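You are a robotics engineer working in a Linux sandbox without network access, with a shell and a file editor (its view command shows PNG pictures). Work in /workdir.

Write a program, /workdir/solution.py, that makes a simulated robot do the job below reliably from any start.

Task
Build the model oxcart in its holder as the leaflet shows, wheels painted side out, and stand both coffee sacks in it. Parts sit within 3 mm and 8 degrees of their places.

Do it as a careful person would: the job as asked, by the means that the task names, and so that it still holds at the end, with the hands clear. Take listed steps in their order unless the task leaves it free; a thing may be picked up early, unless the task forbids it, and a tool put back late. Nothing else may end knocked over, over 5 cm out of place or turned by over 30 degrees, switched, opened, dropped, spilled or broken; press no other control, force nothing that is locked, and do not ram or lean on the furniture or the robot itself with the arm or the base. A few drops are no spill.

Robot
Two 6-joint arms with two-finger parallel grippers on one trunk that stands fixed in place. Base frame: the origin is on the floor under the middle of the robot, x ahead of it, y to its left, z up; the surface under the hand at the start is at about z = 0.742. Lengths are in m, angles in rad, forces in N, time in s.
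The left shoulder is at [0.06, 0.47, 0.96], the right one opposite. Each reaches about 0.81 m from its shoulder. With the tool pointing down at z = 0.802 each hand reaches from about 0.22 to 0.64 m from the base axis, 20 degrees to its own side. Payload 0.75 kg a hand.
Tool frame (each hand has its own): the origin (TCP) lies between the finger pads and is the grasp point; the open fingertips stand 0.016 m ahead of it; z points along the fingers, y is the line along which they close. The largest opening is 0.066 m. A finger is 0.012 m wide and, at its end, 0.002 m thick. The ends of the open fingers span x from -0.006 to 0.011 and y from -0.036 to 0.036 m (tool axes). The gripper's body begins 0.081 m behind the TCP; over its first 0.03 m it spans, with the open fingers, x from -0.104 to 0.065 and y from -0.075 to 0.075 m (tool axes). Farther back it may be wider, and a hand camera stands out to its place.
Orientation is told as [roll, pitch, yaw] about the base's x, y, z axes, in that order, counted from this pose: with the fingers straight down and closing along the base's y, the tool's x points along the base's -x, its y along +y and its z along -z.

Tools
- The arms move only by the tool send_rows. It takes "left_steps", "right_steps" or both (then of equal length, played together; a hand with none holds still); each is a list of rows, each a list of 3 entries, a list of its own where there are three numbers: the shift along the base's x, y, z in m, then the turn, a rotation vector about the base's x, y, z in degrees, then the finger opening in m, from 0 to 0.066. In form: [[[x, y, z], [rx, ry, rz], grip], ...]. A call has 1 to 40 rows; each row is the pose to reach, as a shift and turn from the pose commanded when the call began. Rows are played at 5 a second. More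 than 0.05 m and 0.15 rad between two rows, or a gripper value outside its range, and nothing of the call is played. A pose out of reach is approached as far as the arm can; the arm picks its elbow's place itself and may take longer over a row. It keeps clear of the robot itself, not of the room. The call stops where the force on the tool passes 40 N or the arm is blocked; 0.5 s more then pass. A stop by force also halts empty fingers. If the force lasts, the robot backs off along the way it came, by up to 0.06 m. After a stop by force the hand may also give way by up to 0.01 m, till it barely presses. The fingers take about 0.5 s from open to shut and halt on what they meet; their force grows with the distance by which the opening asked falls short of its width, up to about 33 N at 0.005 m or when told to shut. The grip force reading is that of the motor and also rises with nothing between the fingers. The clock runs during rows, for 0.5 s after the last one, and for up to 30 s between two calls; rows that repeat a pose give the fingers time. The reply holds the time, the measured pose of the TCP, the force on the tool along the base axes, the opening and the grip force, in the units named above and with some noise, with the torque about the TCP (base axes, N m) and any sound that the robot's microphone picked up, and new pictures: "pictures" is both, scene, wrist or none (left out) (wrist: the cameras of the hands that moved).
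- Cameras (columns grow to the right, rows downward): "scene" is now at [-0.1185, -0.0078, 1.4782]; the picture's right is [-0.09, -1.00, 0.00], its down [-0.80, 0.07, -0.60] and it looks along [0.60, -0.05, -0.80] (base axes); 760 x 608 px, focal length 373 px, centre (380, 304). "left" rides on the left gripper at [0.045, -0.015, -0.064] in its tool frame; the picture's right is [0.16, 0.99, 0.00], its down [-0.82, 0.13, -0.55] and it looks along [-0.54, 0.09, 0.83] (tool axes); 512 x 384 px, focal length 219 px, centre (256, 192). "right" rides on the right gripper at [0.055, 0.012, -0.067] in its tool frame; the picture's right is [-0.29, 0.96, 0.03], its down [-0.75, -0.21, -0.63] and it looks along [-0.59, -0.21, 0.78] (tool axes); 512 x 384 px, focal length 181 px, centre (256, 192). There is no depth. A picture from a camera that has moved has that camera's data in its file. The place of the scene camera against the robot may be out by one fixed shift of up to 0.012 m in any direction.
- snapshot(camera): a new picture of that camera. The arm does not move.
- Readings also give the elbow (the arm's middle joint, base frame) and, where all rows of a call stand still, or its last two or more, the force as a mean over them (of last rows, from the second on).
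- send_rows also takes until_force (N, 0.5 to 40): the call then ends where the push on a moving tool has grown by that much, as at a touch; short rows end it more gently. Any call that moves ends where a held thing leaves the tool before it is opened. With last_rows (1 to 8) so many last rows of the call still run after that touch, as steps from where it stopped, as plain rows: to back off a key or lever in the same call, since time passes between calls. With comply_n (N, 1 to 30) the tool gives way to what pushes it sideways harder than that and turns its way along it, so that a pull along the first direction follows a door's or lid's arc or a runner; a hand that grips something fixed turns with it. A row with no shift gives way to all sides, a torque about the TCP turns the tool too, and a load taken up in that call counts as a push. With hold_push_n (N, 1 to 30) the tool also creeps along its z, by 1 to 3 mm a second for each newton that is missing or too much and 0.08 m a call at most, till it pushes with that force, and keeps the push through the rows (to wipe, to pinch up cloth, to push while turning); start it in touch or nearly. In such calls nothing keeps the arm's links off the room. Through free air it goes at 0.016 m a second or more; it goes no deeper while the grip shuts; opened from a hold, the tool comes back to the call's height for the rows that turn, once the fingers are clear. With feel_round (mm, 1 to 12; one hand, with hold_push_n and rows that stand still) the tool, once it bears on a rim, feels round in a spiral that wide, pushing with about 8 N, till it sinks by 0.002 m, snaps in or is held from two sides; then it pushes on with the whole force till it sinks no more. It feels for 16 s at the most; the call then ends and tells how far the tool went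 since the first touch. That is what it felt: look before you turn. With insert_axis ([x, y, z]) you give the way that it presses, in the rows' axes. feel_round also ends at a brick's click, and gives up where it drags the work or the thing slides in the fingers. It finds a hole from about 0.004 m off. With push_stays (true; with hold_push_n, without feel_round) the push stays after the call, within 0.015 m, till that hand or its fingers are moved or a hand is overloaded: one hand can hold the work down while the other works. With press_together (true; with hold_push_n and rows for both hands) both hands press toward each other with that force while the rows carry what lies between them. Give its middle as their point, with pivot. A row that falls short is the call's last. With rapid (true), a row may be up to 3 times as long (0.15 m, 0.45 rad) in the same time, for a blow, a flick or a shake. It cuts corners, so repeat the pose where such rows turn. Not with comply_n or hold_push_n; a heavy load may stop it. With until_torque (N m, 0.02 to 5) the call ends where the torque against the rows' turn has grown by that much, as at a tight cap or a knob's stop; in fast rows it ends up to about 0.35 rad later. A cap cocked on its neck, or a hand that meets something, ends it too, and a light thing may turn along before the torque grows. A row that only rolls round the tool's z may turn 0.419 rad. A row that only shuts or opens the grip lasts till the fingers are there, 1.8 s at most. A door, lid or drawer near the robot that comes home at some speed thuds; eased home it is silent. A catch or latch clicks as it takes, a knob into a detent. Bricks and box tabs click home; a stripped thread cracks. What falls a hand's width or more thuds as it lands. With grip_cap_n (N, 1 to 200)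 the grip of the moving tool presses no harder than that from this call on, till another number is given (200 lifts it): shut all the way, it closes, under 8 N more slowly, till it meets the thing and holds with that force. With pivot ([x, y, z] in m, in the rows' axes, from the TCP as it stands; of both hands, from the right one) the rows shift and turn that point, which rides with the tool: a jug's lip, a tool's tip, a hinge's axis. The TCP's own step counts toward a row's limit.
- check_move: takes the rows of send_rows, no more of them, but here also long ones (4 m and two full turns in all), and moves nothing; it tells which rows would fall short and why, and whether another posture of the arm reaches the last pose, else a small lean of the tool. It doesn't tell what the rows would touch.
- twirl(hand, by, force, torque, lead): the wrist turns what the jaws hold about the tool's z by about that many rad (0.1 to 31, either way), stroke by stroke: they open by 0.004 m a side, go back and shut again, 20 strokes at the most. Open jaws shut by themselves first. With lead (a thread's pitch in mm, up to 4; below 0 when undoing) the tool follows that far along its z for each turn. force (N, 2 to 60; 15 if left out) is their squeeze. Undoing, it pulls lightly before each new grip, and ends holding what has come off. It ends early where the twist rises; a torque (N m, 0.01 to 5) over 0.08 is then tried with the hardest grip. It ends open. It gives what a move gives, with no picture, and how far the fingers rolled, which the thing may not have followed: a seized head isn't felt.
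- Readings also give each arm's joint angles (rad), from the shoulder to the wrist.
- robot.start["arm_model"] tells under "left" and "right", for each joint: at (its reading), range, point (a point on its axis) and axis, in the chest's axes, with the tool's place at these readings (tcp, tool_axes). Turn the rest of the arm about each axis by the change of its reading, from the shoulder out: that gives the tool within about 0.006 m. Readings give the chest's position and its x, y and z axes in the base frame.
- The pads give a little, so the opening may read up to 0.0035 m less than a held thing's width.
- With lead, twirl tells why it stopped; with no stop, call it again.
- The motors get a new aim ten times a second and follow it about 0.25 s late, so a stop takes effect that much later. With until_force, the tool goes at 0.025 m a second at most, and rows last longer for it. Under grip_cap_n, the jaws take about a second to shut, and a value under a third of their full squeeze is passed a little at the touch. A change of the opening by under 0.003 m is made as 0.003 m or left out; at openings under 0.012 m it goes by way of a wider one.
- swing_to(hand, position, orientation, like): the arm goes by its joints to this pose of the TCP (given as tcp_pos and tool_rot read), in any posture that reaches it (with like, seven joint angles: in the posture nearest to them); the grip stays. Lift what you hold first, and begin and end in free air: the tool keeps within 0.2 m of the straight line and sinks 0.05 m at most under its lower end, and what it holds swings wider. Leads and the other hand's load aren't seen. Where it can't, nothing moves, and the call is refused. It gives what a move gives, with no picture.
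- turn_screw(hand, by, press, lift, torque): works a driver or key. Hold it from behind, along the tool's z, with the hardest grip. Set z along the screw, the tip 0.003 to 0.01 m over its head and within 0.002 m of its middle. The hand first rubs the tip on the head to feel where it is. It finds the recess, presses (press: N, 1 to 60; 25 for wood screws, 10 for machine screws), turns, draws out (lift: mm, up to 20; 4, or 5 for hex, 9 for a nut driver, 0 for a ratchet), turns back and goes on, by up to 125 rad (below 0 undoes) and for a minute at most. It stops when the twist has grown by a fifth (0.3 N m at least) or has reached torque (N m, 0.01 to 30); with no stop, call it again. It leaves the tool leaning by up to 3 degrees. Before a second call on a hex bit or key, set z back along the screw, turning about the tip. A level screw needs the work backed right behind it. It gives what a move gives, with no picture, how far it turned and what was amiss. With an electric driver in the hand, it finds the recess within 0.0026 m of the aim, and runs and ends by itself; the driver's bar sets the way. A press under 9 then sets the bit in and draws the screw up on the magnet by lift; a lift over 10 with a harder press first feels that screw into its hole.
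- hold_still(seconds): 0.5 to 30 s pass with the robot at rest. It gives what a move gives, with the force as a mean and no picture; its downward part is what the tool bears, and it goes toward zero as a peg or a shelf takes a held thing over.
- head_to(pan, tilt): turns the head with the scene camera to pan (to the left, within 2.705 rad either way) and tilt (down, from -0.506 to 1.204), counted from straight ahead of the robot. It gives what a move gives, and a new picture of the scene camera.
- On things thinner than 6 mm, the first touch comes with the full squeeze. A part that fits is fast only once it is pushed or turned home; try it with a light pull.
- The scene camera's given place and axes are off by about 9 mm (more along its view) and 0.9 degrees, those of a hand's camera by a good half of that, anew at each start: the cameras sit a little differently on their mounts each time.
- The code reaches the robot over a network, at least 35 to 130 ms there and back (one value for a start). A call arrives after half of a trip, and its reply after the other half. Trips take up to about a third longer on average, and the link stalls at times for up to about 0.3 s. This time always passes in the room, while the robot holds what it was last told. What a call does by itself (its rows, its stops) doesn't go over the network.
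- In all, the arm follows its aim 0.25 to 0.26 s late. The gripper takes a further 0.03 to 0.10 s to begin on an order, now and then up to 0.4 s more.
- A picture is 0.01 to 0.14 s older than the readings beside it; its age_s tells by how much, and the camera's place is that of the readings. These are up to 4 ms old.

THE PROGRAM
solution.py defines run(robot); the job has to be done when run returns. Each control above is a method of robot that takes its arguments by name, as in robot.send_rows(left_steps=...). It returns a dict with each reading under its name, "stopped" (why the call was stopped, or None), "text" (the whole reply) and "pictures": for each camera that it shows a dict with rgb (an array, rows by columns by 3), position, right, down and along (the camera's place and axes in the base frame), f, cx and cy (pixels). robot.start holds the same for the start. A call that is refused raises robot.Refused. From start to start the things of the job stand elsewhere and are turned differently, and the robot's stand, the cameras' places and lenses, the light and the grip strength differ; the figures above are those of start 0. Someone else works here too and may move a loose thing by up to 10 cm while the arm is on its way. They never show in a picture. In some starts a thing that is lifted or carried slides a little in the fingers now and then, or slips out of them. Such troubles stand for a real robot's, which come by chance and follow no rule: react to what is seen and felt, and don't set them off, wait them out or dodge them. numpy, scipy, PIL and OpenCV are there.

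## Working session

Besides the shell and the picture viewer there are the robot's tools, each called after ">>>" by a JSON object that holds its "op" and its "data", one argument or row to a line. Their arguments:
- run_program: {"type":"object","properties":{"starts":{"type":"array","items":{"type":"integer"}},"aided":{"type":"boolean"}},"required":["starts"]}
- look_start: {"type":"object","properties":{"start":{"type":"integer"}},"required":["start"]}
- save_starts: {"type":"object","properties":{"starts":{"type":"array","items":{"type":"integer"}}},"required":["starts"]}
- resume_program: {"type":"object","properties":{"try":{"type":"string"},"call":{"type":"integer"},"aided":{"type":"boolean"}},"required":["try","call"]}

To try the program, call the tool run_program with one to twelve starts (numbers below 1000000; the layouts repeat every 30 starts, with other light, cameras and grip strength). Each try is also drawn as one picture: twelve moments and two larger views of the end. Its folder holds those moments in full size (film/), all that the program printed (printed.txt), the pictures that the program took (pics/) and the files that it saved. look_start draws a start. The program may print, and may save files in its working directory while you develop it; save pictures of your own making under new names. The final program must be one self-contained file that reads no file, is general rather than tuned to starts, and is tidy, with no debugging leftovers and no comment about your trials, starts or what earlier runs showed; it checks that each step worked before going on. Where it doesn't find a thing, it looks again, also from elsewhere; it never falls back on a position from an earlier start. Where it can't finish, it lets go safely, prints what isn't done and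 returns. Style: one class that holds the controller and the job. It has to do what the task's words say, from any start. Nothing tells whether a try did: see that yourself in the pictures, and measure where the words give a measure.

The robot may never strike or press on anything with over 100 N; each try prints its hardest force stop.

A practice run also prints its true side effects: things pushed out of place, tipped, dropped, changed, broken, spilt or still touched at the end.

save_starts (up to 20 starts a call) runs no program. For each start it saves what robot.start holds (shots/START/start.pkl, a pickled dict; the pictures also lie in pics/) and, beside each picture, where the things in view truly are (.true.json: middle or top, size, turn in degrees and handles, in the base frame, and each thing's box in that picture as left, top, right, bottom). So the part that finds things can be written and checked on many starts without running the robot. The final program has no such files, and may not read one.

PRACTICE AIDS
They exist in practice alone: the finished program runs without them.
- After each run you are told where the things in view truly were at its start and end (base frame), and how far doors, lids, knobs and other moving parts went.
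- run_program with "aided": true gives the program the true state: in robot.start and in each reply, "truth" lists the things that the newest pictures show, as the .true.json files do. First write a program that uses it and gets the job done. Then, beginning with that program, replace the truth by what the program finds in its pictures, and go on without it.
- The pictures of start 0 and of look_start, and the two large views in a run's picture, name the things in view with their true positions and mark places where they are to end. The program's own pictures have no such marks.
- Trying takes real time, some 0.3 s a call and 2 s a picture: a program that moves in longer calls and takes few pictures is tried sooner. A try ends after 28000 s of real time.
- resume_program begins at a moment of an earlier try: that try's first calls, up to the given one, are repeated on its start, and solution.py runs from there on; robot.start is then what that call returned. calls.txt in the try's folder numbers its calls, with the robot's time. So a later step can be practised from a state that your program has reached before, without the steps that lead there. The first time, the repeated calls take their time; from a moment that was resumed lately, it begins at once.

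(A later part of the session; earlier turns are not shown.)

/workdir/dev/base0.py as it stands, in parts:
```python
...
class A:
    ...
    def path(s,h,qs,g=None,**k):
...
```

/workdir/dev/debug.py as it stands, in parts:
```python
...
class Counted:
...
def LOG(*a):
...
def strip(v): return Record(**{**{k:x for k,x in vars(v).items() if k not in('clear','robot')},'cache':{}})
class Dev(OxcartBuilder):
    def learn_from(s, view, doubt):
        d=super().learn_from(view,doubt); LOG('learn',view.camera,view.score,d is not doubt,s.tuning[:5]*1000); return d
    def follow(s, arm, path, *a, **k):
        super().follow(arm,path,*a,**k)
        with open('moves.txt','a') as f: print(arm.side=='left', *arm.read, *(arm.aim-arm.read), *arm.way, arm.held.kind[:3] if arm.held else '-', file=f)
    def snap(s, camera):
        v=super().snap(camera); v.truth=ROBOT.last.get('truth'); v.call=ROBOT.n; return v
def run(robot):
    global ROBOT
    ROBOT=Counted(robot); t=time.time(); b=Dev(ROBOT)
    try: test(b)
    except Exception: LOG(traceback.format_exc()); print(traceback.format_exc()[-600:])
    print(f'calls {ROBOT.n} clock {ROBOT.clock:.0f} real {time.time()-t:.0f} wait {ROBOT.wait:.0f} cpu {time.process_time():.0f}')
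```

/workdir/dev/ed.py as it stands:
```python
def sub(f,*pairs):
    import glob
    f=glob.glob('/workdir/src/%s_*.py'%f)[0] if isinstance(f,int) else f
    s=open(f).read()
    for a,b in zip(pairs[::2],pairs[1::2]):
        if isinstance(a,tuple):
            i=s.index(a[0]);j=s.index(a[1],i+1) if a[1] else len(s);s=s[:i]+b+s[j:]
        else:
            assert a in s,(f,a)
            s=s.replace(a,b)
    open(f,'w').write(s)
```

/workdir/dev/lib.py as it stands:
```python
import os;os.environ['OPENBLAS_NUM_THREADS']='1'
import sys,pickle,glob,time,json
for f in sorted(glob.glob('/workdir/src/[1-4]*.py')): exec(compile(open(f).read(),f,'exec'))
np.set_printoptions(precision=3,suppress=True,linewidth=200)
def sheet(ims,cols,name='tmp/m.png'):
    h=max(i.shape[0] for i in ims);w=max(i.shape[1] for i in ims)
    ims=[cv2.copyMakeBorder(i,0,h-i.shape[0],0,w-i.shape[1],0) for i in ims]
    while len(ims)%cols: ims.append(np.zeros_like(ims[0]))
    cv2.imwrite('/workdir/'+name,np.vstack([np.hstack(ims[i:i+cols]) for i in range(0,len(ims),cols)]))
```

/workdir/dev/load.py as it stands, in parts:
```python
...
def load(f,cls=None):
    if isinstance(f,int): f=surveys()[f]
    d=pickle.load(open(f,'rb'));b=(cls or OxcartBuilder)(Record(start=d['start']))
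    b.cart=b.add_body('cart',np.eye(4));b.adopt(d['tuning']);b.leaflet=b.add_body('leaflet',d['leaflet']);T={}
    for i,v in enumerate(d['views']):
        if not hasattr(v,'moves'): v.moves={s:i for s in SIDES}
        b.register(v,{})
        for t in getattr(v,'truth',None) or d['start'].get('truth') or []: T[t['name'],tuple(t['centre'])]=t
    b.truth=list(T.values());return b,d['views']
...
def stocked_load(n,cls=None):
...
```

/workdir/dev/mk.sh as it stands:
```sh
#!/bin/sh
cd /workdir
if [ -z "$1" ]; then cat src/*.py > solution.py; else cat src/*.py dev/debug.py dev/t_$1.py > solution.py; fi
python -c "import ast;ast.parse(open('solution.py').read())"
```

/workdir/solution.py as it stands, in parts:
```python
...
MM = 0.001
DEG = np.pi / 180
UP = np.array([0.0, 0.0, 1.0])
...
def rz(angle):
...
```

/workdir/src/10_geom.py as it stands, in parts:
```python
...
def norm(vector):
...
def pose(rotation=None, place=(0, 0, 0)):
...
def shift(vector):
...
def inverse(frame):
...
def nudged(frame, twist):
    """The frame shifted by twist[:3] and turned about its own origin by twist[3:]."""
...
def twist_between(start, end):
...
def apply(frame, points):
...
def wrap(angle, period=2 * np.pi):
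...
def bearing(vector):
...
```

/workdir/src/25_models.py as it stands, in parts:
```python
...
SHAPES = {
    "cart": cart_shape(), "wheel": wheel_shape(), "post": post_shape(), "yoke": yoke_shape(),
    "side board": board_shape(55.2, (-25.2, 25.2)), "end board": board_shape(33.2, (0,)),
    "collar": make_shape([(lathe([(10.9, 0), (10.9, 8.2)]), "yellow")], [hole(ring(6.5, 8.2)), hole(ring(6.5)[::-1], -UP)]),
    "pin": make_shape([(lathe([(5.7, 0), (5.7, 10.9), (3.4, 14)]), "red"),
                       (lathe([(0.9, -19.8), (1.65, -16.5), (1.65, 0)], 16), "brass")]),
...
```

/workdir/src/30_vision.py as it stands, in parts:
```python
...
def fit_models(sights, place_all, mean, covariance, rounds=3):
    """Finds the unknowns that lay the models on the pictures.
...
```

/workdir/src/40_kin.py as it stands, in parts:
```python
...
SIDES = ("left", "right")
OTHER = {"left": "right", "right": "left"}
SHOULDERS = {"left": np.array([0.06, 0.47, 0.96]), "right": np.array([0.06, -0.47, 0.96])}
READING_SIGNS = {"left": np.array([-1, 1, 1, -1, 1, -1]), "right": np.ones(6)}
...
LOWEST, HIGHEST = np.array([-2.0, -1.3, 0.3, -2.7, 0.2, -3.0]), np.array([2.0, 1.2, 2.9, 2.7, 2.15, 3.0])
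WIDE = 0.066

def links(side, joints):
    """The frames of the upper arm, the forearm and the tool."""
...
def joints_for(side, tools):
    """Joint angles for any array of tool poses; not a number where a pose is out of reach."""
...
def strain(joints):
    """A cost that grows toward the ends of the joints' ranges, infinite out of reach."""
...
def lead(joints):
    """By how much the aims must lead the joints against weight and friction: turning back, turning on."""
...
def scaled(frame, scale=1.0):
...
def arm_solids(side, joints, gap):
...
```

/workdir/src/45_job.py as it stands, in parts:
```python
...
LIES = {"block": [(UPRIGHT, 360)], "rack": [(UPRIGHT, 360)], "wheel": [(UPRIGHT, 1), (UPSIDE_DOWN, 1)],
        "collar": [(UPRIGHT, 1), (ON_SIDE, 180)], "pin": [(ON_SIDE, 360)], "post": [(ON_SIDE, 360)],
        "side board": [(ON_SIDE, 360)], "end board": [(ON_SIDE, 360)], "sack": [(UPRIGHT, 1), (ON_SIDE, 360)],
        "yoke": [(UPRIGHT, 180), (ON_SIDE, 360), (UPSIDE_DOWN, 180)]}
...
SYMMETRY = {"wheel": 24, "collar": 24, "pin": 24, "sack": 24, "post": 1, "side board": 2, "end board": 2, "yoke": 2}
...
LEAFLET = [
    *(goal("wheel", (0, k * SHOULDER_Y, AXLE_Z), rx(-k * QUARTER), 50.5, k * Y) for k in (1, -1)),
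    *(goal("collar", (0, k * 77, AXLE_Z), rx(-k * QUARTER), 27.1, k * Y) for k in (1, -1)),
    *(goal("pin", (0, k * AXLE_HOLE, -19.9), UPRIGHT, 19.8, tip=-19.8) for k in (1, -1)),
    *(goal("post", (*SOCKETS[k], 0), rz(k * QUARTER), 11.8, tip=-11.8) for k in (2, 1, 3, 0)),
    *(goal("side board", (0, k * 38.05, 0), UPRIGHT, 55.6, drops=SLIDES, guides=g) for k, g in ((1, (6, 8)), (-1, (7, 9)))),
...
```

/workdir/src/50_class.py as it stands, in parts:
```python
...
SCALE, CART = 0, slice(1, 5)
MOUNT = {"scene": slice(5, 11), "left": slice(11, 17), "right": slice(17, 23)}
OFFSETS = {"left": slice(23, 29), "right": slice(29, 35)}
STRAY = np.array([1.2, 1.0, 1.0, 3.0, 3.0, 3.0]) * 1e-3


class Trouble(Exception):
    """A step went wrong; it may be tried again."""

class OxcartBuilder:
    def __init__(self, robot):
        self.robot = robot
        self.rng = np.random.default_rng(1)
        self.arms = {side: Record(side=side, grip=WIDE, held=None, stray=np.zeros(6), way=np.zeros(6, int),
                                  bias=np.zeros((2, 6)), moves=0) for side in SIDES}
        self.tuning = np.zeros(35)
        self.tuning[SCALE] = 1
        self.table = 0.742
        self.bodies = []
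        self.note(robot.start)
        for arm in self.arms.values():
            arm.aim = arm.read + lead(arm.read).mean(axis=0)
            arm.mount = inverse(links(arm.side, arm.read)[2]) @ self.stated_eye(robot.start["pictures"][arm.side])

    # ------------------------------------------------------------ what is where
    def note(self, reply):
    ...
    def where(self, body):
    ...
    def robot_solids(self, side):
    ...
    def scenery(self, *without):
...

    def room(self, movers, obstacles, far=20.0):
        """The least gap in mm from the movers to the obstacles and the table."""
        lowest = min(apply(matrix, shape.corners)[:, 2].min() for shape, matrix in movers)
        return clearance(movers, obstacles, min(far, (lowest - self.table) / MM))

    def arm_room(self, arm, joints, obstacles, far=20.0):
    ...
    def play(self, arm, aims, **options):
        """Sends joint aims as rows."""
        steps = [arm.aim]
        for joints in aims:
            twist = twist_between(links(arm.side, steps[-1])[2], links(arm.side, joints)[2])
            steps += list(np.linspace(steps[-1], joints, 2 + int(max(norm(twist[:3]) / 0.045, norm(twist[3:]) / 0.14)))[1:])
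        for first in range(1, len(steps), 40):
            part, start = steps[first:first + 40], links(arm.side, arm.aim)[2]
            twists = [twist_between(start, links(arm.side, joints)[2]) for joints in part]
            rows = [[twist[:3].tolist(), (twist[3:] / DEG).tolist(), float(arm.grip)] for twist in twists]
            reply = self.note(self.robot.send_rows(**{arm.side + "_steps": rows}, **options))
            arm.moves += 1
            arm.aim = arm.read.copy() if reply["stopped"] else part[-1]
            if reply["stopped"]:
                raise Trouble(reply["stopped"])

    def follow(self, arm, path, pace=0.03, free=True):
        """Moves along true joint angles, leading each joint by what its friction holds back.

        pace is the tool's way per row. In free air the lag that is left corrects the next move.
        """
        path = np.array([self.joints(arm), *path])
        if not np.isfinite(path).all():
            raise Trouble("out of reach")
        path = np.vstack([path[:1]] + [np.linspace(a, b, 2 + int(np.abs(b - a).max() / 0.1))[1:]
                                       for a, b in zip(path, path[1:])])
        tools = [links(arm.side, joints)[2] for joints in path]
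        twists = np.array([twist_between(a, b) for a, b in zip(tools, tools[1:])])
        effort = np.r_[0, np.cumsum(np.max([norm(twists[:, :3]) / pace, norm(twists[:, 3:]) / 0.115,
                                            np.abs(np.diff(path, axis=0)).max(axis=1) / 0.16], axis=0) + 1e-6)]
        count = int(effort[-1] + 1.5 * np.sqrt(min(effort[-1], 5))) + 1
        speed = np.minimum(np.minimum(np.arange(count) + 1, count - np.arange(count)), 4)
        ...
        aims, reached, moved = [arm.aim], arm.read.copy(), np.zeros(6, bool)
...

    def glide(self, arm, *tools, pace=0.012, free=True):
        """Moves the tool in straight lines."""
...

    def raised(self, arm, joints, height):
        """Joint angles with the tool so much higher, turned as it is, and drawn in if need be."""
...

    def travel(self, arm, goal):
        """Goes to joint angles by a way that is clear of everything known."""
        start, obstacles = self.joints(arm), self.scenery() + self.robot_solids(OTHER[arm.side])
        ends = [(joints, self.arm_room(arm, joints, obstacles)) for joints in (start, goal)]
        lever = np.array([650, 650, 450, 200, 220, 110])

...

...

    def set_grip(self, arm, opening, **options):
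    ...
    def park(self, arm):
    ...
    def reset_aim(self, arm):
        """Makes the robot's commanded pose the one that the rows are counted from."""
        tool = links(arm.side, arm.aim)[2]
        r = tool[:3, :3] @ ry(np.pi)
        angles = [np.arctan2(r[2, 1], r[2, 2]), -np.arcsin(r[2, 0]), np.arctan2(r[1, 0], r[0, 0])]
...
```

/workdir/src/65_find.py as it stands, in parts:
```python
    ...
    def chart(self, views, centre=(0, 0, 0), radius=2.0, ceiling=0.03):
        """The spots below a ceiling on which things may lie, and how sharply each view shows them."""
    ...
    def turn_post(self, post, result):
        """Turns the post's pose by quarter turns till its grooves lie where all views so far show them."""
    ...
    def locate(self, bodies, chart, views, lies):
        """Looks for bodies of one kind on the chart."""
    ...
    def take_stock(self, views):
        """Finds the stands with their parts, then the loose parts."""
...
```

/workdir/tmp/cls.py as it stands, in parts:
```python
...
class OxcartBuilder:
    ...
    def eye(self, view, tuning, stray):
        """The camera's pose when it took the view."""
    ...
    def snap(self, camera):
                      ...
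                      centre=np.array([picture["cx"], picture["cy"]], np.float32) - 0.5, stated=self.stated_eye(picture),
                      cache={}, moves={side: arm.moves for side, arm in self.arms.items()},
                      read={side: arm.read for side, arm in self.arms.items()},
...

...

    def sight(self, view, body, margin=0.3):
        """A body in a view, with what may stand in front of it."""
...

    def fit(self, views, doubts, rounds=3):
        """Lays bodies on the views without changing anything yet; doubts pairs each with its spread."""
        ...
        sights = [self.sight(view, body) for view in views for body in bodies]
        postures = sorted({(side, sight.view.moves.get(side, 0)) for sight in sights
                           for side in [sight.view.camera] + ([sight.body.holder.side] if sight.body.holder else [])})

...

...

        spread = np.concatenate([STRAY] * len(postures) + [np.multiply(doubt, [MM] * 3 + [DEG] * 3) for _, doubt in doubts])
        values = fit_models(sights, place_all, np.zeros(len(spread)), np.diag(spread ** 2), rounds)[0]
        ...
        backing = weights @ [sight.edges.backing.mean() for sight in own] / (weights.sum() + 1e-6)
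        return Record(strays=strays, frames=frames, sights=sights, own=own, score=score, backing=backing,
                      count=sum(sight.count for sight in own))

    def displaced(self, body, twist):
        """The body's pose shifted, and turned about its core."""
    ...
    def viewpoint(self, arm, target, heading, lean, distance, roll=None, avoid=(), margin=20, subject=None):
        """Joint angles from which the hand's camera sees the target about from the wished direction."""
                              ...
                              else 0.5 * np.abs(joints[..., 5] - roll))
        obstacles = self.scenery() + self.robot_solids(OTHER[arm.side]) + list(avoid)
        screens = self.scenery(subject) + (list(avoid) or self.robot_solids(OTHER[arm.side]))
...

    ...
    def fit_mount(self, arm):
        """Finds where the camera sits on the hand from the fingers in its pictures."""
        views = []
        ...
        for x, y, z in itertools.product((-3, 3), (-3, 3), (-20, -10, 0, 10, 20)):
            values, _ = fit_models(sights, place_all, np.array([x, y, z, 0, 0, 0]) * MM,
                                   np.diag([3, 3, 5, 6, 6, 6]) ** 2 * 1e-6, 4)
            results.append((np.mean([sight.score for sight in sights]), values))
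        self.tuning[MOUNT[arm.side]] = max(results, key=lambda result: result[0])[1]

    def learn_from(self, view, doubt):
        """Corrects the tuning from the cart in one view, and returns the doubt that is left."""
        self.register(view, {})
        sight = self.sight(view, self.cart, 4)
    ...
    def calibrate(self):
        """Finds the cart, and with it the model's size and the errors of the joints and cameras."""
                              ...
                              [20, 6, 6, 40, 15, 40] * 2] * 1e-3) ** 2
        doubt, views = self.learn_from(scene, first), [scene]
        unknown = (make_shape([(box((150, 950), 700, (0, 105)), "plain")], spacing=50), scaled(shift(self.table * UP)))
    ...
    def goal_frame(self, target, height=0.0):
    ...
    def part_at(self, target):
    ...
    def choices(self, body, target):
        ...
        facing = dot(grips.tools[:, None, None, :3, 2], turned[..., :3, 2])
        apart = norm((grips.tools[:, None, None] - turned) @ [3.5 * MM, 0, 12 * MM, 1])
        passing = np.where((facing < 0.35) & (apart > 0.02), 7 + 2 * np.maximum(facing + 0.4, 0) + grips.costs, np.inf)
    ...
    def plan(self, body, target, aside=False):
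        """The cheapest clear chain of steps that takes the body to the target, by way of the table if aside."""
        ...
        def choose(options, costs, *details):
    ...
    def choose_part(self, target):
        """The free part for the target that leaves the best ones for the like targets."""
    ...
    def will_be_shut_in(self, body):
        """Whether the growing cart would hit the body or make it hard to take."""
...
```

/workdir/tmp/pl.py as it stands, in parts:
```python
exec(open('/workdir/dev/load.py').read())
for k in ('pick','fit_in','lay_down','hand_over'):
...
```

View /workdir/start0/pics/000_scene.png

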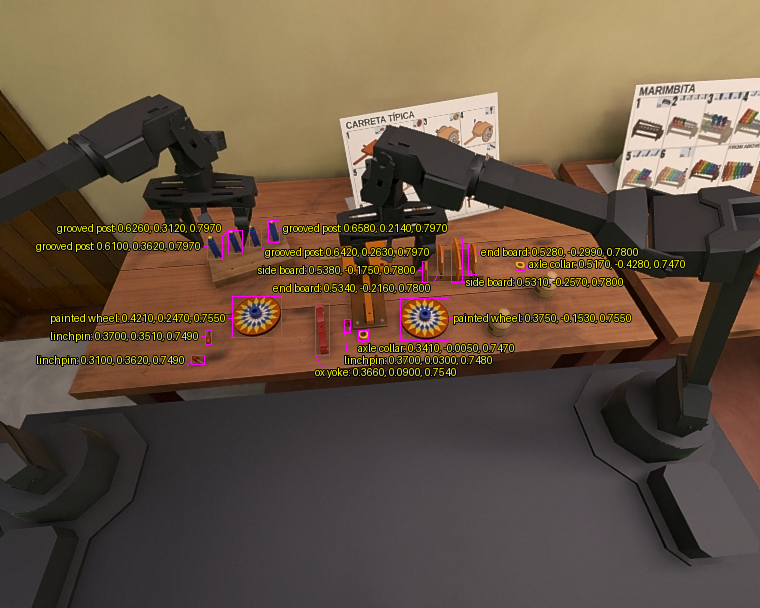

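```bash
cd /workdir && cp -r src src_bak1 && cat > tmp/e1.py <<'EOF'
exec(open('dev/ed.py').read())
sub(50,
'''bias=np.zeros((2, 6)), moves=0) for side''','''bias=np.zeros((2, 6))) for side''',
('''            arm.moves += 1
''','''    def follow('''),
'''            if reply["stopped"]:
                self.reset_aim(arm)
                raise Trouble(reply["stopped"])
            arm.aim = part[-1]

''',
'''        tool = links(arm.side, arm.aim)[2]
        r = tool''','''        arm.aim = arm.read + lead(arm.read).mean(axis=0)
        tool = links(arm.side, arm.aim)[2]
        r = tool''',
'''        start, obstacles = self.joints(arm), self.scenery() + self.robot_solids(OTHER[arm.side])
''','''        if not np.isfinite(goal).all():
            raise Trouble("out of reach")
        start, obstacles = self.joints(arm), self.obstacles(arm)
''',
'''    def room(self, movers''','''    def obstacles(self, arm):
        return [self.solid(body) for body in self.bodies
                if body.known and body.holder is not arm] + self.robot_solids(OTHER[arm.side])

    def room(self, movers''',
'''    def raised(self''','''    def reach(self, arm, tool, tolerance=1.2):
        """Glides to a pose, and again until the readings are within so many mm of it."""
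        for attempt in range(7):
            self.glide(arm, tool, pace=0.008)
            if norm((self.tool(arm) - tool) @ FINGER_TIPS) < tolerance * (1 + attempt / 6) * MM:
                break

    def raised(self''',
)
sub(40,'WIDE = 0.066','WIDE, FINGER_TIPS = 0.066, np.array([0.0035, 0, 0.012, 1])')
sub(70,'[3.5 * MM, 0, 12 * MM, 1]','FINGER_TIPS')
sub(60,
('''                      cache={}, moves=''','''    def sight('''),
'''                      cache={}, stray={"scene": np.zeros(6), **{side: arm.stray for side, arm in self.arms.items()}},
                      read={side: arm.read for side, arm in self.arms.items()},
                      gap={side: arm.gap for side, arm in self.arms.items()})
        self.register(view)
        return view

    def register(self, view):
        """Notes in the view where its camera and the robot's parts were."""
        view.eye, view.robot = self.eye(view, self.tuning, view.stray[view.camera]), []
        for side in SIDES:
            solids = arm_solids(side, view.read[side] + self.tuning[OFFSETS[side]] + view.stray[side], view.gap[side])
            view.robot += solids[:2] if side == view.camera else solids

''',
('''        postures = sorted(''','''        spread = np.concatenate'''),
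'''        postures = {id(view.stray[side]): view.stray[side] for view in views
                    for side in [view.camera] + [body.holder.side for body in bodies if body.holder]}

        def unpack(values):
            twists = values.reshape(-1, 6)
            return ({key: stray + twist for (key, stray), twist in zip(postures.items(), twists)},
                    [self.displaced(body, twist) for body, twist in zip(bodies, twists[len(postures):])])

        def place_all(values):
            (strays, frames), placed = unpack(values), []
            for view in views:
                back = inverse(self.eye(view, self.tuning, strays[id(view.stray[view.camera])]))
                for body, frame in zip(bodies, frames):
                    if body.holder:
                        side = body.holder.side
                        joints = view.read[side] + self.tuning[OFFSETS[side]] + strays[id(view.stray[side])]
                        frame = links(side, joints)[2] @ frame
                    placed.append(back @ scaled(frame, self.tuning[SCALE]))
            return np.array(placed)

''',
'''        return Record(strays=strays, frames=frames, sights=sights, own=own, score=score, backing=backing,
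                      count=sum(sight.count for sight in own))
''','''        return Record(strays=list(zip(postures.values(), strays.values())), bodies=bodies, frames=frames, sights=sights,
                      own=own, score=score, backing=backing, count=sum(sight.count for sight in own))

    def look(self, body, views, doubt, guides=()):
        """Corrects the poses of the body, its guides and the arms from the views; tells whether it shows there."""
        landmarks = [(self.cart, FIXED)] + [(guide, SEATED) for guide in guides]
        result = self.fit(views, [(body, doubt)] + landmarks)
        if result.score < 0.8:
            wider = self.fit(views, [(body, 3 * np.array(doubt))] + landmarks, 4)
            result = wider if wider.backing > 1.15 * result.backing else result
        self.seen = result  # DEV
        if result.score < 0.45:
            return False
        for stray, value in result.strays:
            stray[:] = value
        for other, frame in zip(result.bodies, result.frames):
            if other is not self.cart:
                other.pose = frame
        for view in views:
            self.register(view)
        if body.kind == "post" and self.turn_post(body, result):
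            raise Trouble("the post's grooves lie otherwise")
        return True
''',
'self.register(view, {})','self.register(view)',
'''        obstacles = self.scenery() + self.robot_solids(OTHER[arm.side]) + list(avoid)''','''        obstacles = self.obstacles(arm) + list(avoid)''',
'''            values, _ = fit_models(sights, place_all, np.array([x, y, z, 0, 0, 0]) * MM,
                                   np.diag([3, 3, 5, 6, 6, 6]) ** 2 * 1e-6, 4)
            results.append((np.mean([sight.score for sight in sights]), values))
        self.tuning[MOUNT[arm.side]] = max(results, key=lambda result: result[0])[1]
''','''            found = fit_models(sights, place_all, np.array([x, y, z, 0, 0, 0]) * MM, np.diag([3, 3, 5, 6, 6, 6]) ** 2 * 1e-6, 4)
            results.append((np.mean([sight.score for sight in sights]), found))
        self.tuning[MOUNT[arm.side]], doubt = max(results, key=lambda result: result[0])[1]
        return doubt + np.diag([0.3, 0.3, 0.3, 2, 2, 2]) ** 2 * 1e-6
''',
'"""Finds where the camera sits on the hand from the fingers in its pictures."""','"""Finds where the camera sits on the hand from the fingers in its pictures, and returns the doubt."""',
('''        for arm in self.arms.values():
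            self.fit_mount(arm)
''','''        doubt, views = self.learn'''),
'''        first = np.diag(np.r_[50, 20, 20, 8, 50, 6, 6, 12, 12, 12, 12, [0] * 12, [20, 6, 6, 40, 15, 40] * 2] * 1e-3) ** 2
        for side, arm in self.arms.items():
            first[MOUNT[side], MOUNT[side]] = self.fit_mount(arm)
''',
)
sub(50,'''STRAY = np.array([1.2, 1.0, 1.0, 3.0, 3.0, 3.0]) * 1e-3
''','''STRAY = np.array([1.2, 1.0, 1.0, 3.0, 3.0, 3.0]) * 1e-3
# How far a body may be from where it is thought to be, in mm and degrees; in the tool's axes if it is held.
FIXED, SEATED, LYING = (0.01,) * 6, (0.5, 0.5, 0.3, 1.2, 1.2, 3), (3, 3, 1, 0.7, 0.7, 5)
JUST_TAKEN, HELD, LET_GO = (2, 1, 2, 3, 6, 3), (0.8, 0.5, 0.8, 1.5, 3, 1.5), (1.5, 1.5, 2, 3, 3, 4)
''')
sub('dev/load.py',"if not hasattr(v,'moves'): v.moves={s:i for s in SIDES}","v.stray={s:np.zeros(6) for s in MOUNT}","b.register(v,{})","b.register(v)")
EOF
python tmp/e1.py
cat > src/75_act.py <<'EOF'

    # ------------------------------------------------------------ handling parts

    @staticmethod
    def matched(kind, frame, reference):
        """The pose that looks like frame and is turned most like the reference."""
        between = frame[:3, :3].T @ reference[:3, :3]
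        angle = np.arctan2(between[1, 0] - between[0, 1], between[0, 0] + between[1, 1])
        return frame @ pose(rz(angle if SYMMETRY[kind] > 4 else angle - wrap(angle, 2 * np.pi / SYMMETRY[kind])))

    def offset(self, body, target):
        """How far in mm the body's leading end is before its place and beside its way, and its turn in degrees."""
        frame = self.where(body)
        wanted = self.matched(body.kind, self.goal_frame(target), frame)
        miss = (apply(frame, target.tip * self.mm) - apply(wanted, target.tip * self.mm)) @ self.cart.pose[:3, :3] / self.mm
        return miss @ target.way, norm(np.cross(miss, target.way)), norm(twist_between(wanted, frame)[3:]) / DEG

    def has_grip(self, arm):
        return max(arm.width - 0.007, 0.0006) < arm.gap < arm.width + 0.004

    def detach(self, arm):
        body = arm.held
        body.pose, body.holder, arm.held = self.where(body), None, None

    def withdraw(self, arm, shifts):
        tool = self.tool(arm)
        self.glide(arm, *(shift(way) @ tool for way in shifts), pace=0.008, free=False)

    def pick(self, body, step):
        """Takes the body from where it lies or from the other hand, looking at it on the way in."""
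        arm, giver, views = step.arm, body.holder, []
        grip = inverse(step.frame) @ step.tool

        def wanted(share):
            return shift(share * step.empty[0]) @ self.matched(body.kind, self.where(body), step.frame) @ grip

        if not giver:
            self.park(self.arms[OTHER[arm.side]])
        self.set_grip(arm, step.opening)
        self.travel(arm, joints_for(arm.side, shift(step.empty[0]) @ step.tool))
        for share in (0.45, 0, 0):
            views += [self.snap(side) for side in (SIDES if giver else [arm.side])]
            if not self.look(body, views, HELD if giver else LYING):
                body.known = bool(giver)
                raise Trouble(f"the {body.kind} isn't where it was")
            if norm((self.tool(arm) - wanted(share)) @ FINGER_TIPS) > 1.3 * MM:
                self.reach(arm, wanted(share), 1.2 + 4 * share)
        arm.width = step.width
        self.set_grip(arm, 0)
        if not self.has_grip(arm):
            self.set_grip(arm, step.opening)
            self.withdraw(arm, step.empty)
            raise Trouble(f"the fingers missed the {body.kind}")
        planned = inverse(wanted(0)) @ self.where(body)
        slip = twist_between(planned, inverse(self.tool(arm)) @ self.where(body)) * [1, 0, 1, 0, 1, 0]
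        body.pose, body.holder, body.stocked, arm.held = nudged(planned, slip), arm, False, body
        if giver:
            giver.held = None
            self.set_grip(giver, giver.width + 0.01)
            self.withdraw(giver, [-0.04 * self.tool(giver)[:3, 2]])
        else:
            self.withdraw(arm, step.loaded)
            body.entered = None
        self.look(body, [self.snap(side) for side in (SIDES if giver else [arm.side])], JUST_TAKEN)

    def hand_over(self, body, step):
        giver = body.holder
        self.park(step.arm)
        self.travel(giver, joints_for(giver.side, step.frame @ inverse(body.pose)))
        self.pick(body, step)

    def let_go(self, step):
        self.detach(step.arm)
        self.set_grip(step.arm, step.opening)
        self.withdraw(step.arm, step.empty)

    def lay_down(self, body, step):
        arm = step.arm
        self.park(self.arms[OTHER[arm.side]])
        self.travel(arm, joints_for(arm.side, shift(step.loaded[-1]) @ step.tool))
        self.look(body, [self.snap(arm.side)], HELD)
        tool = self.matched(body.kind, step.frame, self.where(body)) @ inverse(body.pose)
        self.glide(arm, *(shift(way) @ tool for way in [*step.loaded[-2::-1], 0.007 * UP]))
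        self.glide(arm, shift(-0.003 * UP) @ tool, pace=0.003, free=False)
        self.let_go(step)

    def watch(self, arm, point, avoid, turned):
        """Brings the other hand's camera to look at a point, across the view of the arm's own."""
        watcher = self.arms[OTHER[arm.side]]
        heading = bearing(point - SHOULDERS[watcher.side]) + turned * np.sign(SHOULDERS[watcher.side][1]) * DEG
        self.travel(watcher, self.viewpoint(watcher, point, heading, 55 * DEG, 0.14, avoid=avoid, margin=15))

    def guided(self, target, guides):
        """The shift and turn of the way into a place that follow from how its guides stand."""
        mouth = self.goal_frame(target, target.depth)
        nominal, actual = [mouth[:3, 3]], [mouth[:3, 3]]
        if guides:
            frames = [self.matched(guide.kind, self.goal_frame(guide.home), guide.pose) for guide in guides]
            tops = [guide.shape.solids[0][0][:, 2].max() * self.mm * Z for guide in guides]
            nominal = [apply(frame, top) for frame, top in zip(frames, tops)]
            actual = [apply(guide.pose, top) for guide, top in zip(guides, tops)]
        return np.r_[np.mean(actual, axis=0) - np.mean(nominal, axis=0),
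                     0, 0, wrap(bearing(actual[-1] - actual[0]) - bearing(nominal[-1] - nominal[0]))]

    def fit_in(self, body, step):
        """Puts the held body into its place while the other hand's camera watches."""
        arm, target, watcher = step.arm, step.target, OTHER[step.arm.side]
        guides = [self.part_at(LEAFLET[number]) for number in target.guides]

        def wanted(height):
            frame = self.matched(body.kind, self.goal_frame(target, height), step.tool @ body.pose)
            return nudged(frame, self.guided(target, guides) * np.clip(height / target.depth, 0, 1)) @ inverse(body.pose)

        self.park(self.arms[watcher])
        self.travel(arm, joints_for(arm.side, shift(step.loaded[-1]) @ step.tool))
        mouth = apply(self.goal_frame(target, target.depth + 1), target.tip * self.mm)
        avoid = [solid for way in (0, step.loaded[-1], step.empty[-1])
                 for solid in arm_solids(arm.side, joints_for(arm.side, shift(way) @ step.tool), step.opening)]
        avoid.append(self.solid(body))
        views = []
        for attempt in range(12):
            if attempt % 4 == 0:
                for turned in (-20, 45):
                    self.watch(arm, mouth, avoid, turned + self.rng.uniform(-5, 5) * attempt)
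                    views.append(self.snap(watcher))
                views.append(self.snap(arm.side))
                self.look(body, views, JUST_TAKEN, guides)
                self.glide(arm, wanted(target.depth + 6))
            views += [self.snap(side) for side in SIDES]
            if not self.look(body, views, HELD, guides) or not self.has_grip(arm):
                raise Trouble(f"the {body.kind} doesn't show in the hand")
            views = []
            self.glide(arm, wanted(target.depth + 3), wanted(target.depth - 6), pace=0.003, free=False)
            if self.offset(body, target)[0] < target.depth - 2.5:
                self.look(body, [self.snap(side) for side in SIDES], HELD, guides)
                before, beside, _ = self.offset(body, target)
                if before < target.depth - 2.5 and beside < 2.5:
                    break
            self.glide(arm, wanted(target.depth + 6), free=False)
        else:
            raise Trouble(f"the {body.kind} doesn't go in")
        for push in (0,) if step.drop else (2, 5, 9):
            self.glide(arm, wanted(step.drop - push), pace=0.004, free=False)
            if self.offset(body, target)[0] < 0.8:
                break
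        body.entered = target
        self.let_go(step)
        if step.drop:
            body.pose = self.matched(body.kind, self.goal_frame(target), body.pose)
        self.inspect(body, target, [self.snap(side) for side in SIDES])

    def inspect(self, body, target, views):
        """Checks that the body sits in its place."""
        body.known = self.look(body, views, LET_GO)
        before, beside, turned = self.offset(body, target)
        if not body.known or np.hypot(before, beside) > 2.2 or turned > 6.5:
            raise Trouble(f"the {body.kind} isn't in its place")
        body.home = target
EOF
cat > src/80_work.py <<'EOF'

    # ------------------------------------------------------------ the job

    def recover(self, trouble):
        """Takes note of what a hand has lost."""
        for arm in self.arms.values():
            if arm.held:
                self.set_grip(arm, 0)
                if not self.has_grip(arm):
                    arm.held.known = False
                    self.detach(arm)

    def bring(self, body, target, aside=False):
        """Takes the body to its place, or only aside, one checked step at a time."""
        for _ in range(14):
            try:
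                if not body.known:
                    self.seek(body)
                step = self.plan(body, target, aside)[0]
                step.action(body, step)
                if body.home or aside and step.action == self.lay_down:
                    return True
            except Trouble as trouble:
                self.recover(trouble)
        return False

    def seek(self, body):
        """Looks for a body that isn't where it was."""
        centre, views = np.r_[body.pose[:2, 3], self.table], []
        for arm in self.arms.values():
            self.park(arm)
        views.append(self.snap("scene"))
        for arm in self.arms.values():
            for turned, lean in ((0, 15), (50, 40), (-50, 40)):
                if norm(centre - SHOULDERS[arm.side]) < 0.85:
                    self.travel(arm, self.viewpoint(arm, centre, bearing(centre - SHOULDERS[arm.side]) + turned * DEG,
                                                    lean * DEG, 0.24, margin=40))
                    views.append(self.snap(arm.side))
            self.park(arm)
        self.locate([body], self.chart(views, centre, 0.16), views, LIES[body.kind])
        if not body.known:
            raise Trouble(f"the {body.kind} is lost")
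        body.entered = None

    def prepare(self):
        for arm in self.arms.values():
            self.park(arm)
            self.reset_aim(arm)
        self.take_stock(self.calibrate())

    def build(self):
        for body in self.bodies:
            if body.kind in ("pin", "collar", "yoke", "sack") and body.known and not body.home and self.will_be_shut_in(body):
                self.bring(body, next(target for target in LEAFLET if target.kind == body.kind), aside=True)
        for target in LEAFLET:
            if not self.part_at(target) and not self.bring(self.choose_part(target), target):
                break

    def work(self):
        self.prepare()
        self.build()
        for arm in self.arms.values():
            self.park(arm)
EOF
sed -n 1,12p runs/013_start1/calls.txt; python - <<'EOF'
import pickle
d=pickle.load(open('/workdir/runs/013_start1/survey.pkl','rb'))
print(d['views'][3].truth[:3])
EOF
```

```text
1 3.2 s send_rows
2 4.0 s swing_to
3 9.2 s send_rows
4 9.9 s swing_to
5 10.0 s snapshot
6 16.6 s send_rows
7 16.6 s snapshot
8 18.0 s send_rows
9 18.1 s snapshot
10 22.9 s send_rows
11 23.0 s snapshot
12 24.3 s send_rows
[{'name': 'painted wheel', 'centre': [0.323, 0.119, 0.744], 'size': [0.102, 0.102, 0.022], 'yaw': -103.0, 'tilt': 0, 'foot_top_z': [0.733, 0.755]}, {'name': 'axle collar', 'centre': [0.478, 0.205, 0.737], 'size': [0.02, 0.019, 0.008], 'yaw': -127.0, 'tilt': 0, 'foot_top_z': [0.733, 0.741]}, {'name': 'painted wheel', 'centre': [0.364, -0.226, 0.744], 'size': [0.102, 0.102, 0.022], 'yaw': -99.0, 'tilt': 0, 'foot_top_z': [0.733, 0.755]}]
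```

```bash
cd /workdir && df -h . | tail -1 && ls runs/013_start1/pics | head -5 && cat > tmp/e2.py <<'EOF'
exec(open('dev/ed.py').read())
sub('dev/debug.py',
('class Dev(OxcartBuilder):','def run(robot):'),
'''class Pk(pickle.Pickler):
    def persistent_id(s,o):
        if isinstance(o,Record):
            for k,v in SHAPES.items():
                if v is o: return k
class Un(pickle.Unpickler):
    def persistent_load(s,k): return SHAPES[k]
def state(s): return {k:v for k,v in vars(s).items() if k not in('robot','seen','tried','rated')}
def thin(v): return Record(**{k:x for k,x in vars(v).items() if k not in('rgb','robot','cache')})
def show(c): return '>'.join(f"{s.action.__name__[0]}{s.arm.side[0].upper()}{np.arccos(-s.tool[2,2])/DEG*np.sign(s.tool[2,0]+1e-3):.0f}"+(f"d{s.drop}" if getattr(s,'drop',0) else '')+(f"!{x:.0f}" if (x:=s.cost+strain(joints_for(s.arm.side,s.tool)))>2.5 else '') for s in c)
def r1(x): return np.round(x,1).tolist()
class Dev(OxcartBuilder):
    def learn_from(s, view, doubt):
        d=super().learn_from(view,doubt)
        return d
    def follow(s, arm, path, *a, **k):
        q0=s.joints(arm);super().follow(arm,path,*a,**k);T=links(arm.side,path[-1])[2]
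        with open('moves.txt','a') as f: print(ROBOT.n,arm.side[0],arm.held.kind[:3] if arm.held else '-',*a,'go',r1((T-links(arm.side,q0)[2])[:3,3]*1e3),'err',r1((s.tool(arm)-T)[:3,3]*1e3),'q',r1((s.joints(arm)-path[-1])*1e3),'lag',r1((arm.aim-arm.read)*1e3),''.join(map(str,arm.way*1)), file=f)
    def snap(s, camera):
        v=super().snap(camera); v.truth=ROBOT.last.get('truth'); v.call=ROBOT.n; return v
    def look(s, body, views, doubt, guides=()):
        with open('looks.pkl','ab') as f: Pk(f).dump((ROBOT.n,state(s),body,[thin(v) for v in views],doubt,guides))
        p=body.pose; w=s.where(body)
        try: return super().look(body,views,doubt,guides)
        finally:
            r=s.seen;k=[1e3]*3+[1/DEG]*3
            LOG('  look',body.kind[:4],'%.2f/%.2f'%(r.score,r.backing),' '.join('%s%s%d:%.1f'%(x.view.camera[0],x.body.kind[0].upper(),x.count,x.score) for x in r.sights[-6:]),'d',r1(twist_between(p,body.pose)*k),'w',r1((s.where(body)-w)[:3,3]*1e3))
    def offset(s, body, target):
        o=super().offset(body,target);LOG('  offset',r1(o));return o
    def set_grip(s, arm, opening, **k):
        super().set_grip(arm,opening,**k)
        if opening==0: LOG('  gap',arm.gap*1e3,'of',getattr(arm,'width',0)*1e3)
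    def plan(s, body, target, aside=False):
        with open('ckpt.pkl','ab') as f: Pk(f).dump((ROBOT.n,state(s)))
        c=super().plan(body,target,aside);LOG('PLAN',[i for i,g in enumerate(LEAFLET) if g is target][0],body.kind,'aside'*aside,show(c),r1(s.where(body)[:3,3]*1e3));return c
    def recover(s, t):
        LOG('TROUBLE',t); s.troubles=getattr(s,'troubles',0)+1
        if s.troubles>LIMIT: raise SystemError('too many troubles')
        return super().recover(t)
    def bring(s, body, target, aside=False):
        t=getattr(s,'troubles',0);ok=super().bring(body,target,aside);t=getattr(s,'troubles',0)-t
        LOG('DONE' if ok else 'FAILED',body.kind);print(body.kind[:2]+'~'*aside+'*'*t+('' if ok else ' FAILED'),end=' ')
        if ROBOT.clock>UNTIL: raise SystemError('time')
        return ok
    def take_stock(s, views):
        super().take_stock(views);LOG('stock',r1(s.tuning*1e3),[x.kind for x in s.bodies if not x.known])
        with open('stock.pkl','wb') as f: Pk(f).dump((state(s),[thin(v) for v in views]))
LIMIT,UNTIL=12,1e9
def resume(b,run,call):
    with open(f'/workdir/runs/{run}/ckpt.pkl','rb') as f:
        while True:
            n,st=Un(f).load()
            if n==call: break
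    vars(b).update(st);b.troubles=0;ROBOT.n=call;b.note(ROBOT.start)
''')
sub('dev/debug.py',"print(traceback.format_exc()[-600:])","print(traceback.format_exc()[-300:] if not isinstance(sys.exc_info()[1],SystemError) else sys.exc_info()[1])")
EOF
python tmp/e2.py; cat > dev/t_job.py <<'EOF'
def test(b):
    global LIMIT,UNTIL
    LIMIT,UNTIL=5,700
    b.work()
EOF
dev/mk.sh job; cat dev/fake.py
```

```text
/dev/vda        252G  2.4G   79G   3% /
000_left.json
000_left.png
000_right.json
000_right.png
000_scene.json
# offline dry run of solution.py with a kinematic robot that shows stale pictures
import sys,pickle,os;sys.path.insert(0,'/workdir');import solution as S;import numpy as np
class R:
    class Refused(Exception): pass
    def __init__(s):
        s.start=pickle.load(open('/workdir/shots/0/start.pkl','rb'));s.r=dict(s.start);s.r['pictures']={**s.r['pictures'],**pickle.load(open('/workdir/runs/009_start0/r001.pkl','rb'))['pictures']}
    def send_rows(s,**k):
        for h in S.SIDES:
            if h+'_steps' in k:
                a,b,g=k[h+'_steps'][-1];q=np.delete(s.r[h+'_joint angles'],2)*S.READING_SIGNS[h];q=S.joints_for(h,S.nudged(S.links(h,q+S.SAG)[2],np.r_[a,np.radians(b)]))-S.SAG
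                s.r[h+'_joint angles']=np.insert(q*S.READING_SIGNS[h],2,0);s.r[h+'_finger_gap']=g;s.r['clock']+=.5+.2*len(k[h+'_steps'])
        return dict(s.r,stopped=None)
    snapshot=swing_to=hold_still=send_rows
os.makedirs('/workdir/tmp/fake',exist_ok=True);os.chdir('/workdir/tmp/fake');os.system('rm -f log.txt');S.run(R())
```

```bash
cd /workdir && cat > dev/fake.py <<'EOF'
# offline dry run of the job with a kinematic robot and blind looks
exec(open('/workdir/dev/load.py').read())
exec(compile(open('/workdir/dev/debug.py').read(),'/workdir/dev/debug.py','exec'))
class R:
    class Refused(Exception): pass
    def __init__(s,start): s.start=start;s.r=dict(start)
    def send_rows(s,**k):
        for h in SIDES:
            if h+'_steps' in k:
                a,b_,g=k[h+'_steps'][-1];arm=B.arms[h];q=joints_for(h,nudged(links(h,arm.aim)[2],np.r_[a,np.radians(b_)]))
                assert np.isfinite(q).all(),'aim out of range'
                q=q-np.choose(arm.way,lead(q))
                s.r[h+'_joint angles']=np.insert(q*READING_SIGNS[h],2,0);s.r[h+'_finger_gap']=g or arm.width-.001;s.r['clock']+=.5+.2*len(k[h+'_steps'])
        return dict(s.r,stopped=None)
    snapshot=swing_to=hold_still=send_rows
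class F(Dev):
    def look(s,*a,**k): return True
os.makedirs('/workdir/tmp/fake',exist_ok=True);os.chdir('/workdir/tmp/fake');os.system('rm -f *')
for n in map(int,sys.argv[1:]):
    B,views=stocked_load(n,F);ROBOT=B.robot=Counted(R(B.robot.start));t=time.time();print(n,end=': ');LIMIT=60
    for x in B.bodies: x.stocked=x.kind in('post','side board','end board')
    for a in B.arms.values(): B.park(a)
    B.build();print(ROBOT.n,ROBOT.clock,time.time()-t)
EOF
python dev/fake.py 0 && grep -v offset tmp/fake/log.txt | grep -v gap | head -70
```

```text
0: co~ pi~ wh wh************ FAILED 114 185.49999999999994 39.90758943557739
[2 8s] PLAN 2 collar aside pL22>lL22>pL22>fL-69 [342.9, -5.2, 741.8]
[12 22s] PLAN 2 collar aside lL22>pL22>fL-69 [342.9, -5.2, 776.8]
[18 35s] DONE collar
[18 35s] PLAN 4 pin aside pL0>lL0>pL11>fL-79 [375.2, 30.4, 747.9]
[28 50s] PLAN 4 pin aside lL0>pL11>fL-79 [375.3, 30.4, 782.9]
[34 62s] DONE pin
[34 62s] PLAN 0 wheel  pL33>fL-58 [423.0, 246.9, 742.1]
[44 78s] PLAN 0 wheel  fL-58 [422.9, 246.9, 777.1]
[61 104s] DONE wheel
[61 104s] PLAN 1 wheel  pL-44>hR72>fR30 [377.1, -153.0, 741.8]
[72 124s] PLAN 1 wheel  hR56>fR30 [377.1, -153.0, 776.8]
[89 151s] PLAN 1 wheel  fR30 [221.6, 78.4, 825.2]
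[91 162s] TROUBLE no clear way
[92 163s] PLAN 1 wheel  fR30 [544.2, -144.3, 803.1]
[93 164s] TROUBLE no clear way
[94 165s] PLAN 1 wheel  fR30 [544.2, -144.3, 803.1]
[95 166s] TROUBLE no clear way
[96 167s] PLAN 1 wheel  fR30 [544.2, -144.3, 803.1]
[97 168s] TROUBLE no clear way
[98 169s] PLAN 1 wheel  fR30 [544.2, -144.3, 803.1]
[99 170s] TROUBLE no clear way
[100 171s] PLAN 1 wheel  fR30 [544.2, -144.3, 803.1]
[101 172s] TROUBLE no clear way
[102 173s] PLAN 1 wheel  fR30 [544.2, -144.3, 803.1]
[103 174s] TROUBLE no clear way
[104 175s] PLAN 1 wheel  fR30 [544.2, -144.3, 803.1]
[105 176s] TROUBLE no clear way
[106 177s] PLAN 1 wheel  fR30 [544.2, -144.3, 803.1]
[107 178s] TROUBLE no clear way
[108 179s] PLAN 1 wheel  fR30 [544.2, -144.3, 803.1]
[109 180s] TROUBLE no clear way
[110 181s] PLAN 1 wheel  fR30 [544.2, -144.3, 803.1]
[111 182s] TROUBLE no clear way
[112 183s] PLAN 1 wheel  fR30 [544.2, -144.3, 803.1]
[113 184s] TROUBLE no clear way
[114 185s] FAILED wheel
```

```bash
cd /workdir && cat >> dev/load.py <<'EOF'
class Un(pickle.Unpickler):
    def persistent_load(s,k): return SHAPES[k]
def records(f):
    with open(f,'rb') as h:
        while True:
            try: yield Un(h).load()
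            except EOFError: return
def revive(st,cls=None):
    b=object.__new__(cls or OxcartBuilder);vars(b).update(st)
    for x in b.bodies:
        for k in ('home','entered'):
            g=getattr(x,k)
            if g: setattr(x,k,[t for t in LEAFLET if t.kind==g.kind and np.allclose(t.place,g.place,atol=3)][0])
    return b
def rundir(r): return r if r.startswith('/') or r.startswith('tmp') else '/workdir/runs/'+r.replace('_','_start')
def ckpt(r,call,cls=None):
    return revive([st for n,st in records(rundir(r)+'/ckpt.pkl') if n<=call][-1],cls)
def fatten(b,r,views):
    for v in views:
        v.rgb=np.ascontiguousarray(cv2.imread(rundir(r)+'/pics/%03d_%s.png'%(v.call,v.camera))[...,::-1]);v.cache={};b.register(v)
    return views
def looked(r,call,cls=None):
    for n,st,body,views,doubt,guides in records(rundir(r)+'/looks.pkl'):
        if n>=call: break
    b=revive(st,cls);return b,body,fatten(b,r,views),doubt,guides
EOF
ls runs/013_start1/pics | sed -n 8,20p; cat > tmp/t.py <<'EOF'
exec(open('/workdir/dev/load.py').read())
b=ckpt('tmp/fake',95)
for a in b.arms.values(): print(a.side,b.joints(a),b.tool(a)[:3,3],b.arm_room(a,b.joints(a),b.obstacles(a)))
body=b.arms['right'].held;step=b.plan(body,LEAFLET[1])[0]
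def travel(arm,goal):
    print(arm.side,goal,links(arm.side,goal)[2][:3,3],b.arm_room(arm,goal,b.obstacles(arm)));print([round(b.arm_room(arm,q,b.obstacles(arm))) for q in np.linspace(b.joints(arm),goal,30)])
b.travel=travel;b.snap=lambda c:0
b.fit_in(body,step)
EOF
python tmp/t.py 2>&1 | head
```

```text
006_scene.png
009_left.json
009_left.png
011_left.json
011_left.png
014_right.json
014_right.png
016_right.json
016_right.png
019_left.json
019_left.png
021_left.json
021_left.png
left [ 0.15 -0.45  1.9   0.    1.4  -0.  ] [0.34 0.51 1.1 ] 20.0
right [ 0.74  0.59  1.51 -0.54  0.71 -2.06] [ 0.51 -0.15  0.85] -6.3275371769517506
right [ 0.74  0.59  1.51 -0.54  0.71 -2.06] [ 0.51 -0.15  0.85] -6.3350881603427
[-6, -6, -6, -6, -6, -6, -6, -6, -6, -6, -6, -6, -6, -6, -6, -6, -6, -6, -6, -6, -6, -6, -6, -6, -6, -6, -6, -6, -6, -6]
left [-1.43  0.97  1.04  1.35  1.08  2.71] [ 0.32 -0.12  0.88] 18.823909825859378
[20, 20, 20, 20, 20, 20, 20, 20, 20, 20, 20, 20, 20, 20, 20, 20, 20, 20, 20, 20, 20, 20, 20, 20, 20, 20, 20, 20, 16, 19]
left [-1.45  1.02  1.14  1.65  1.18  1.47] [ 0.32 -0.11  0.87] 20.0
[20, 20, 20, 20, 20, 20, 20, 20, 20, 20, 20, 20, 20, 20, 20, 20, 20, 20, 20, 20, 20, 20, 20, 20, 20, 20, 12, 14, 13, 20]
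Traceback (most recent call last):
  File "/workdir/tmp/t.py", line 8, in <module>
```

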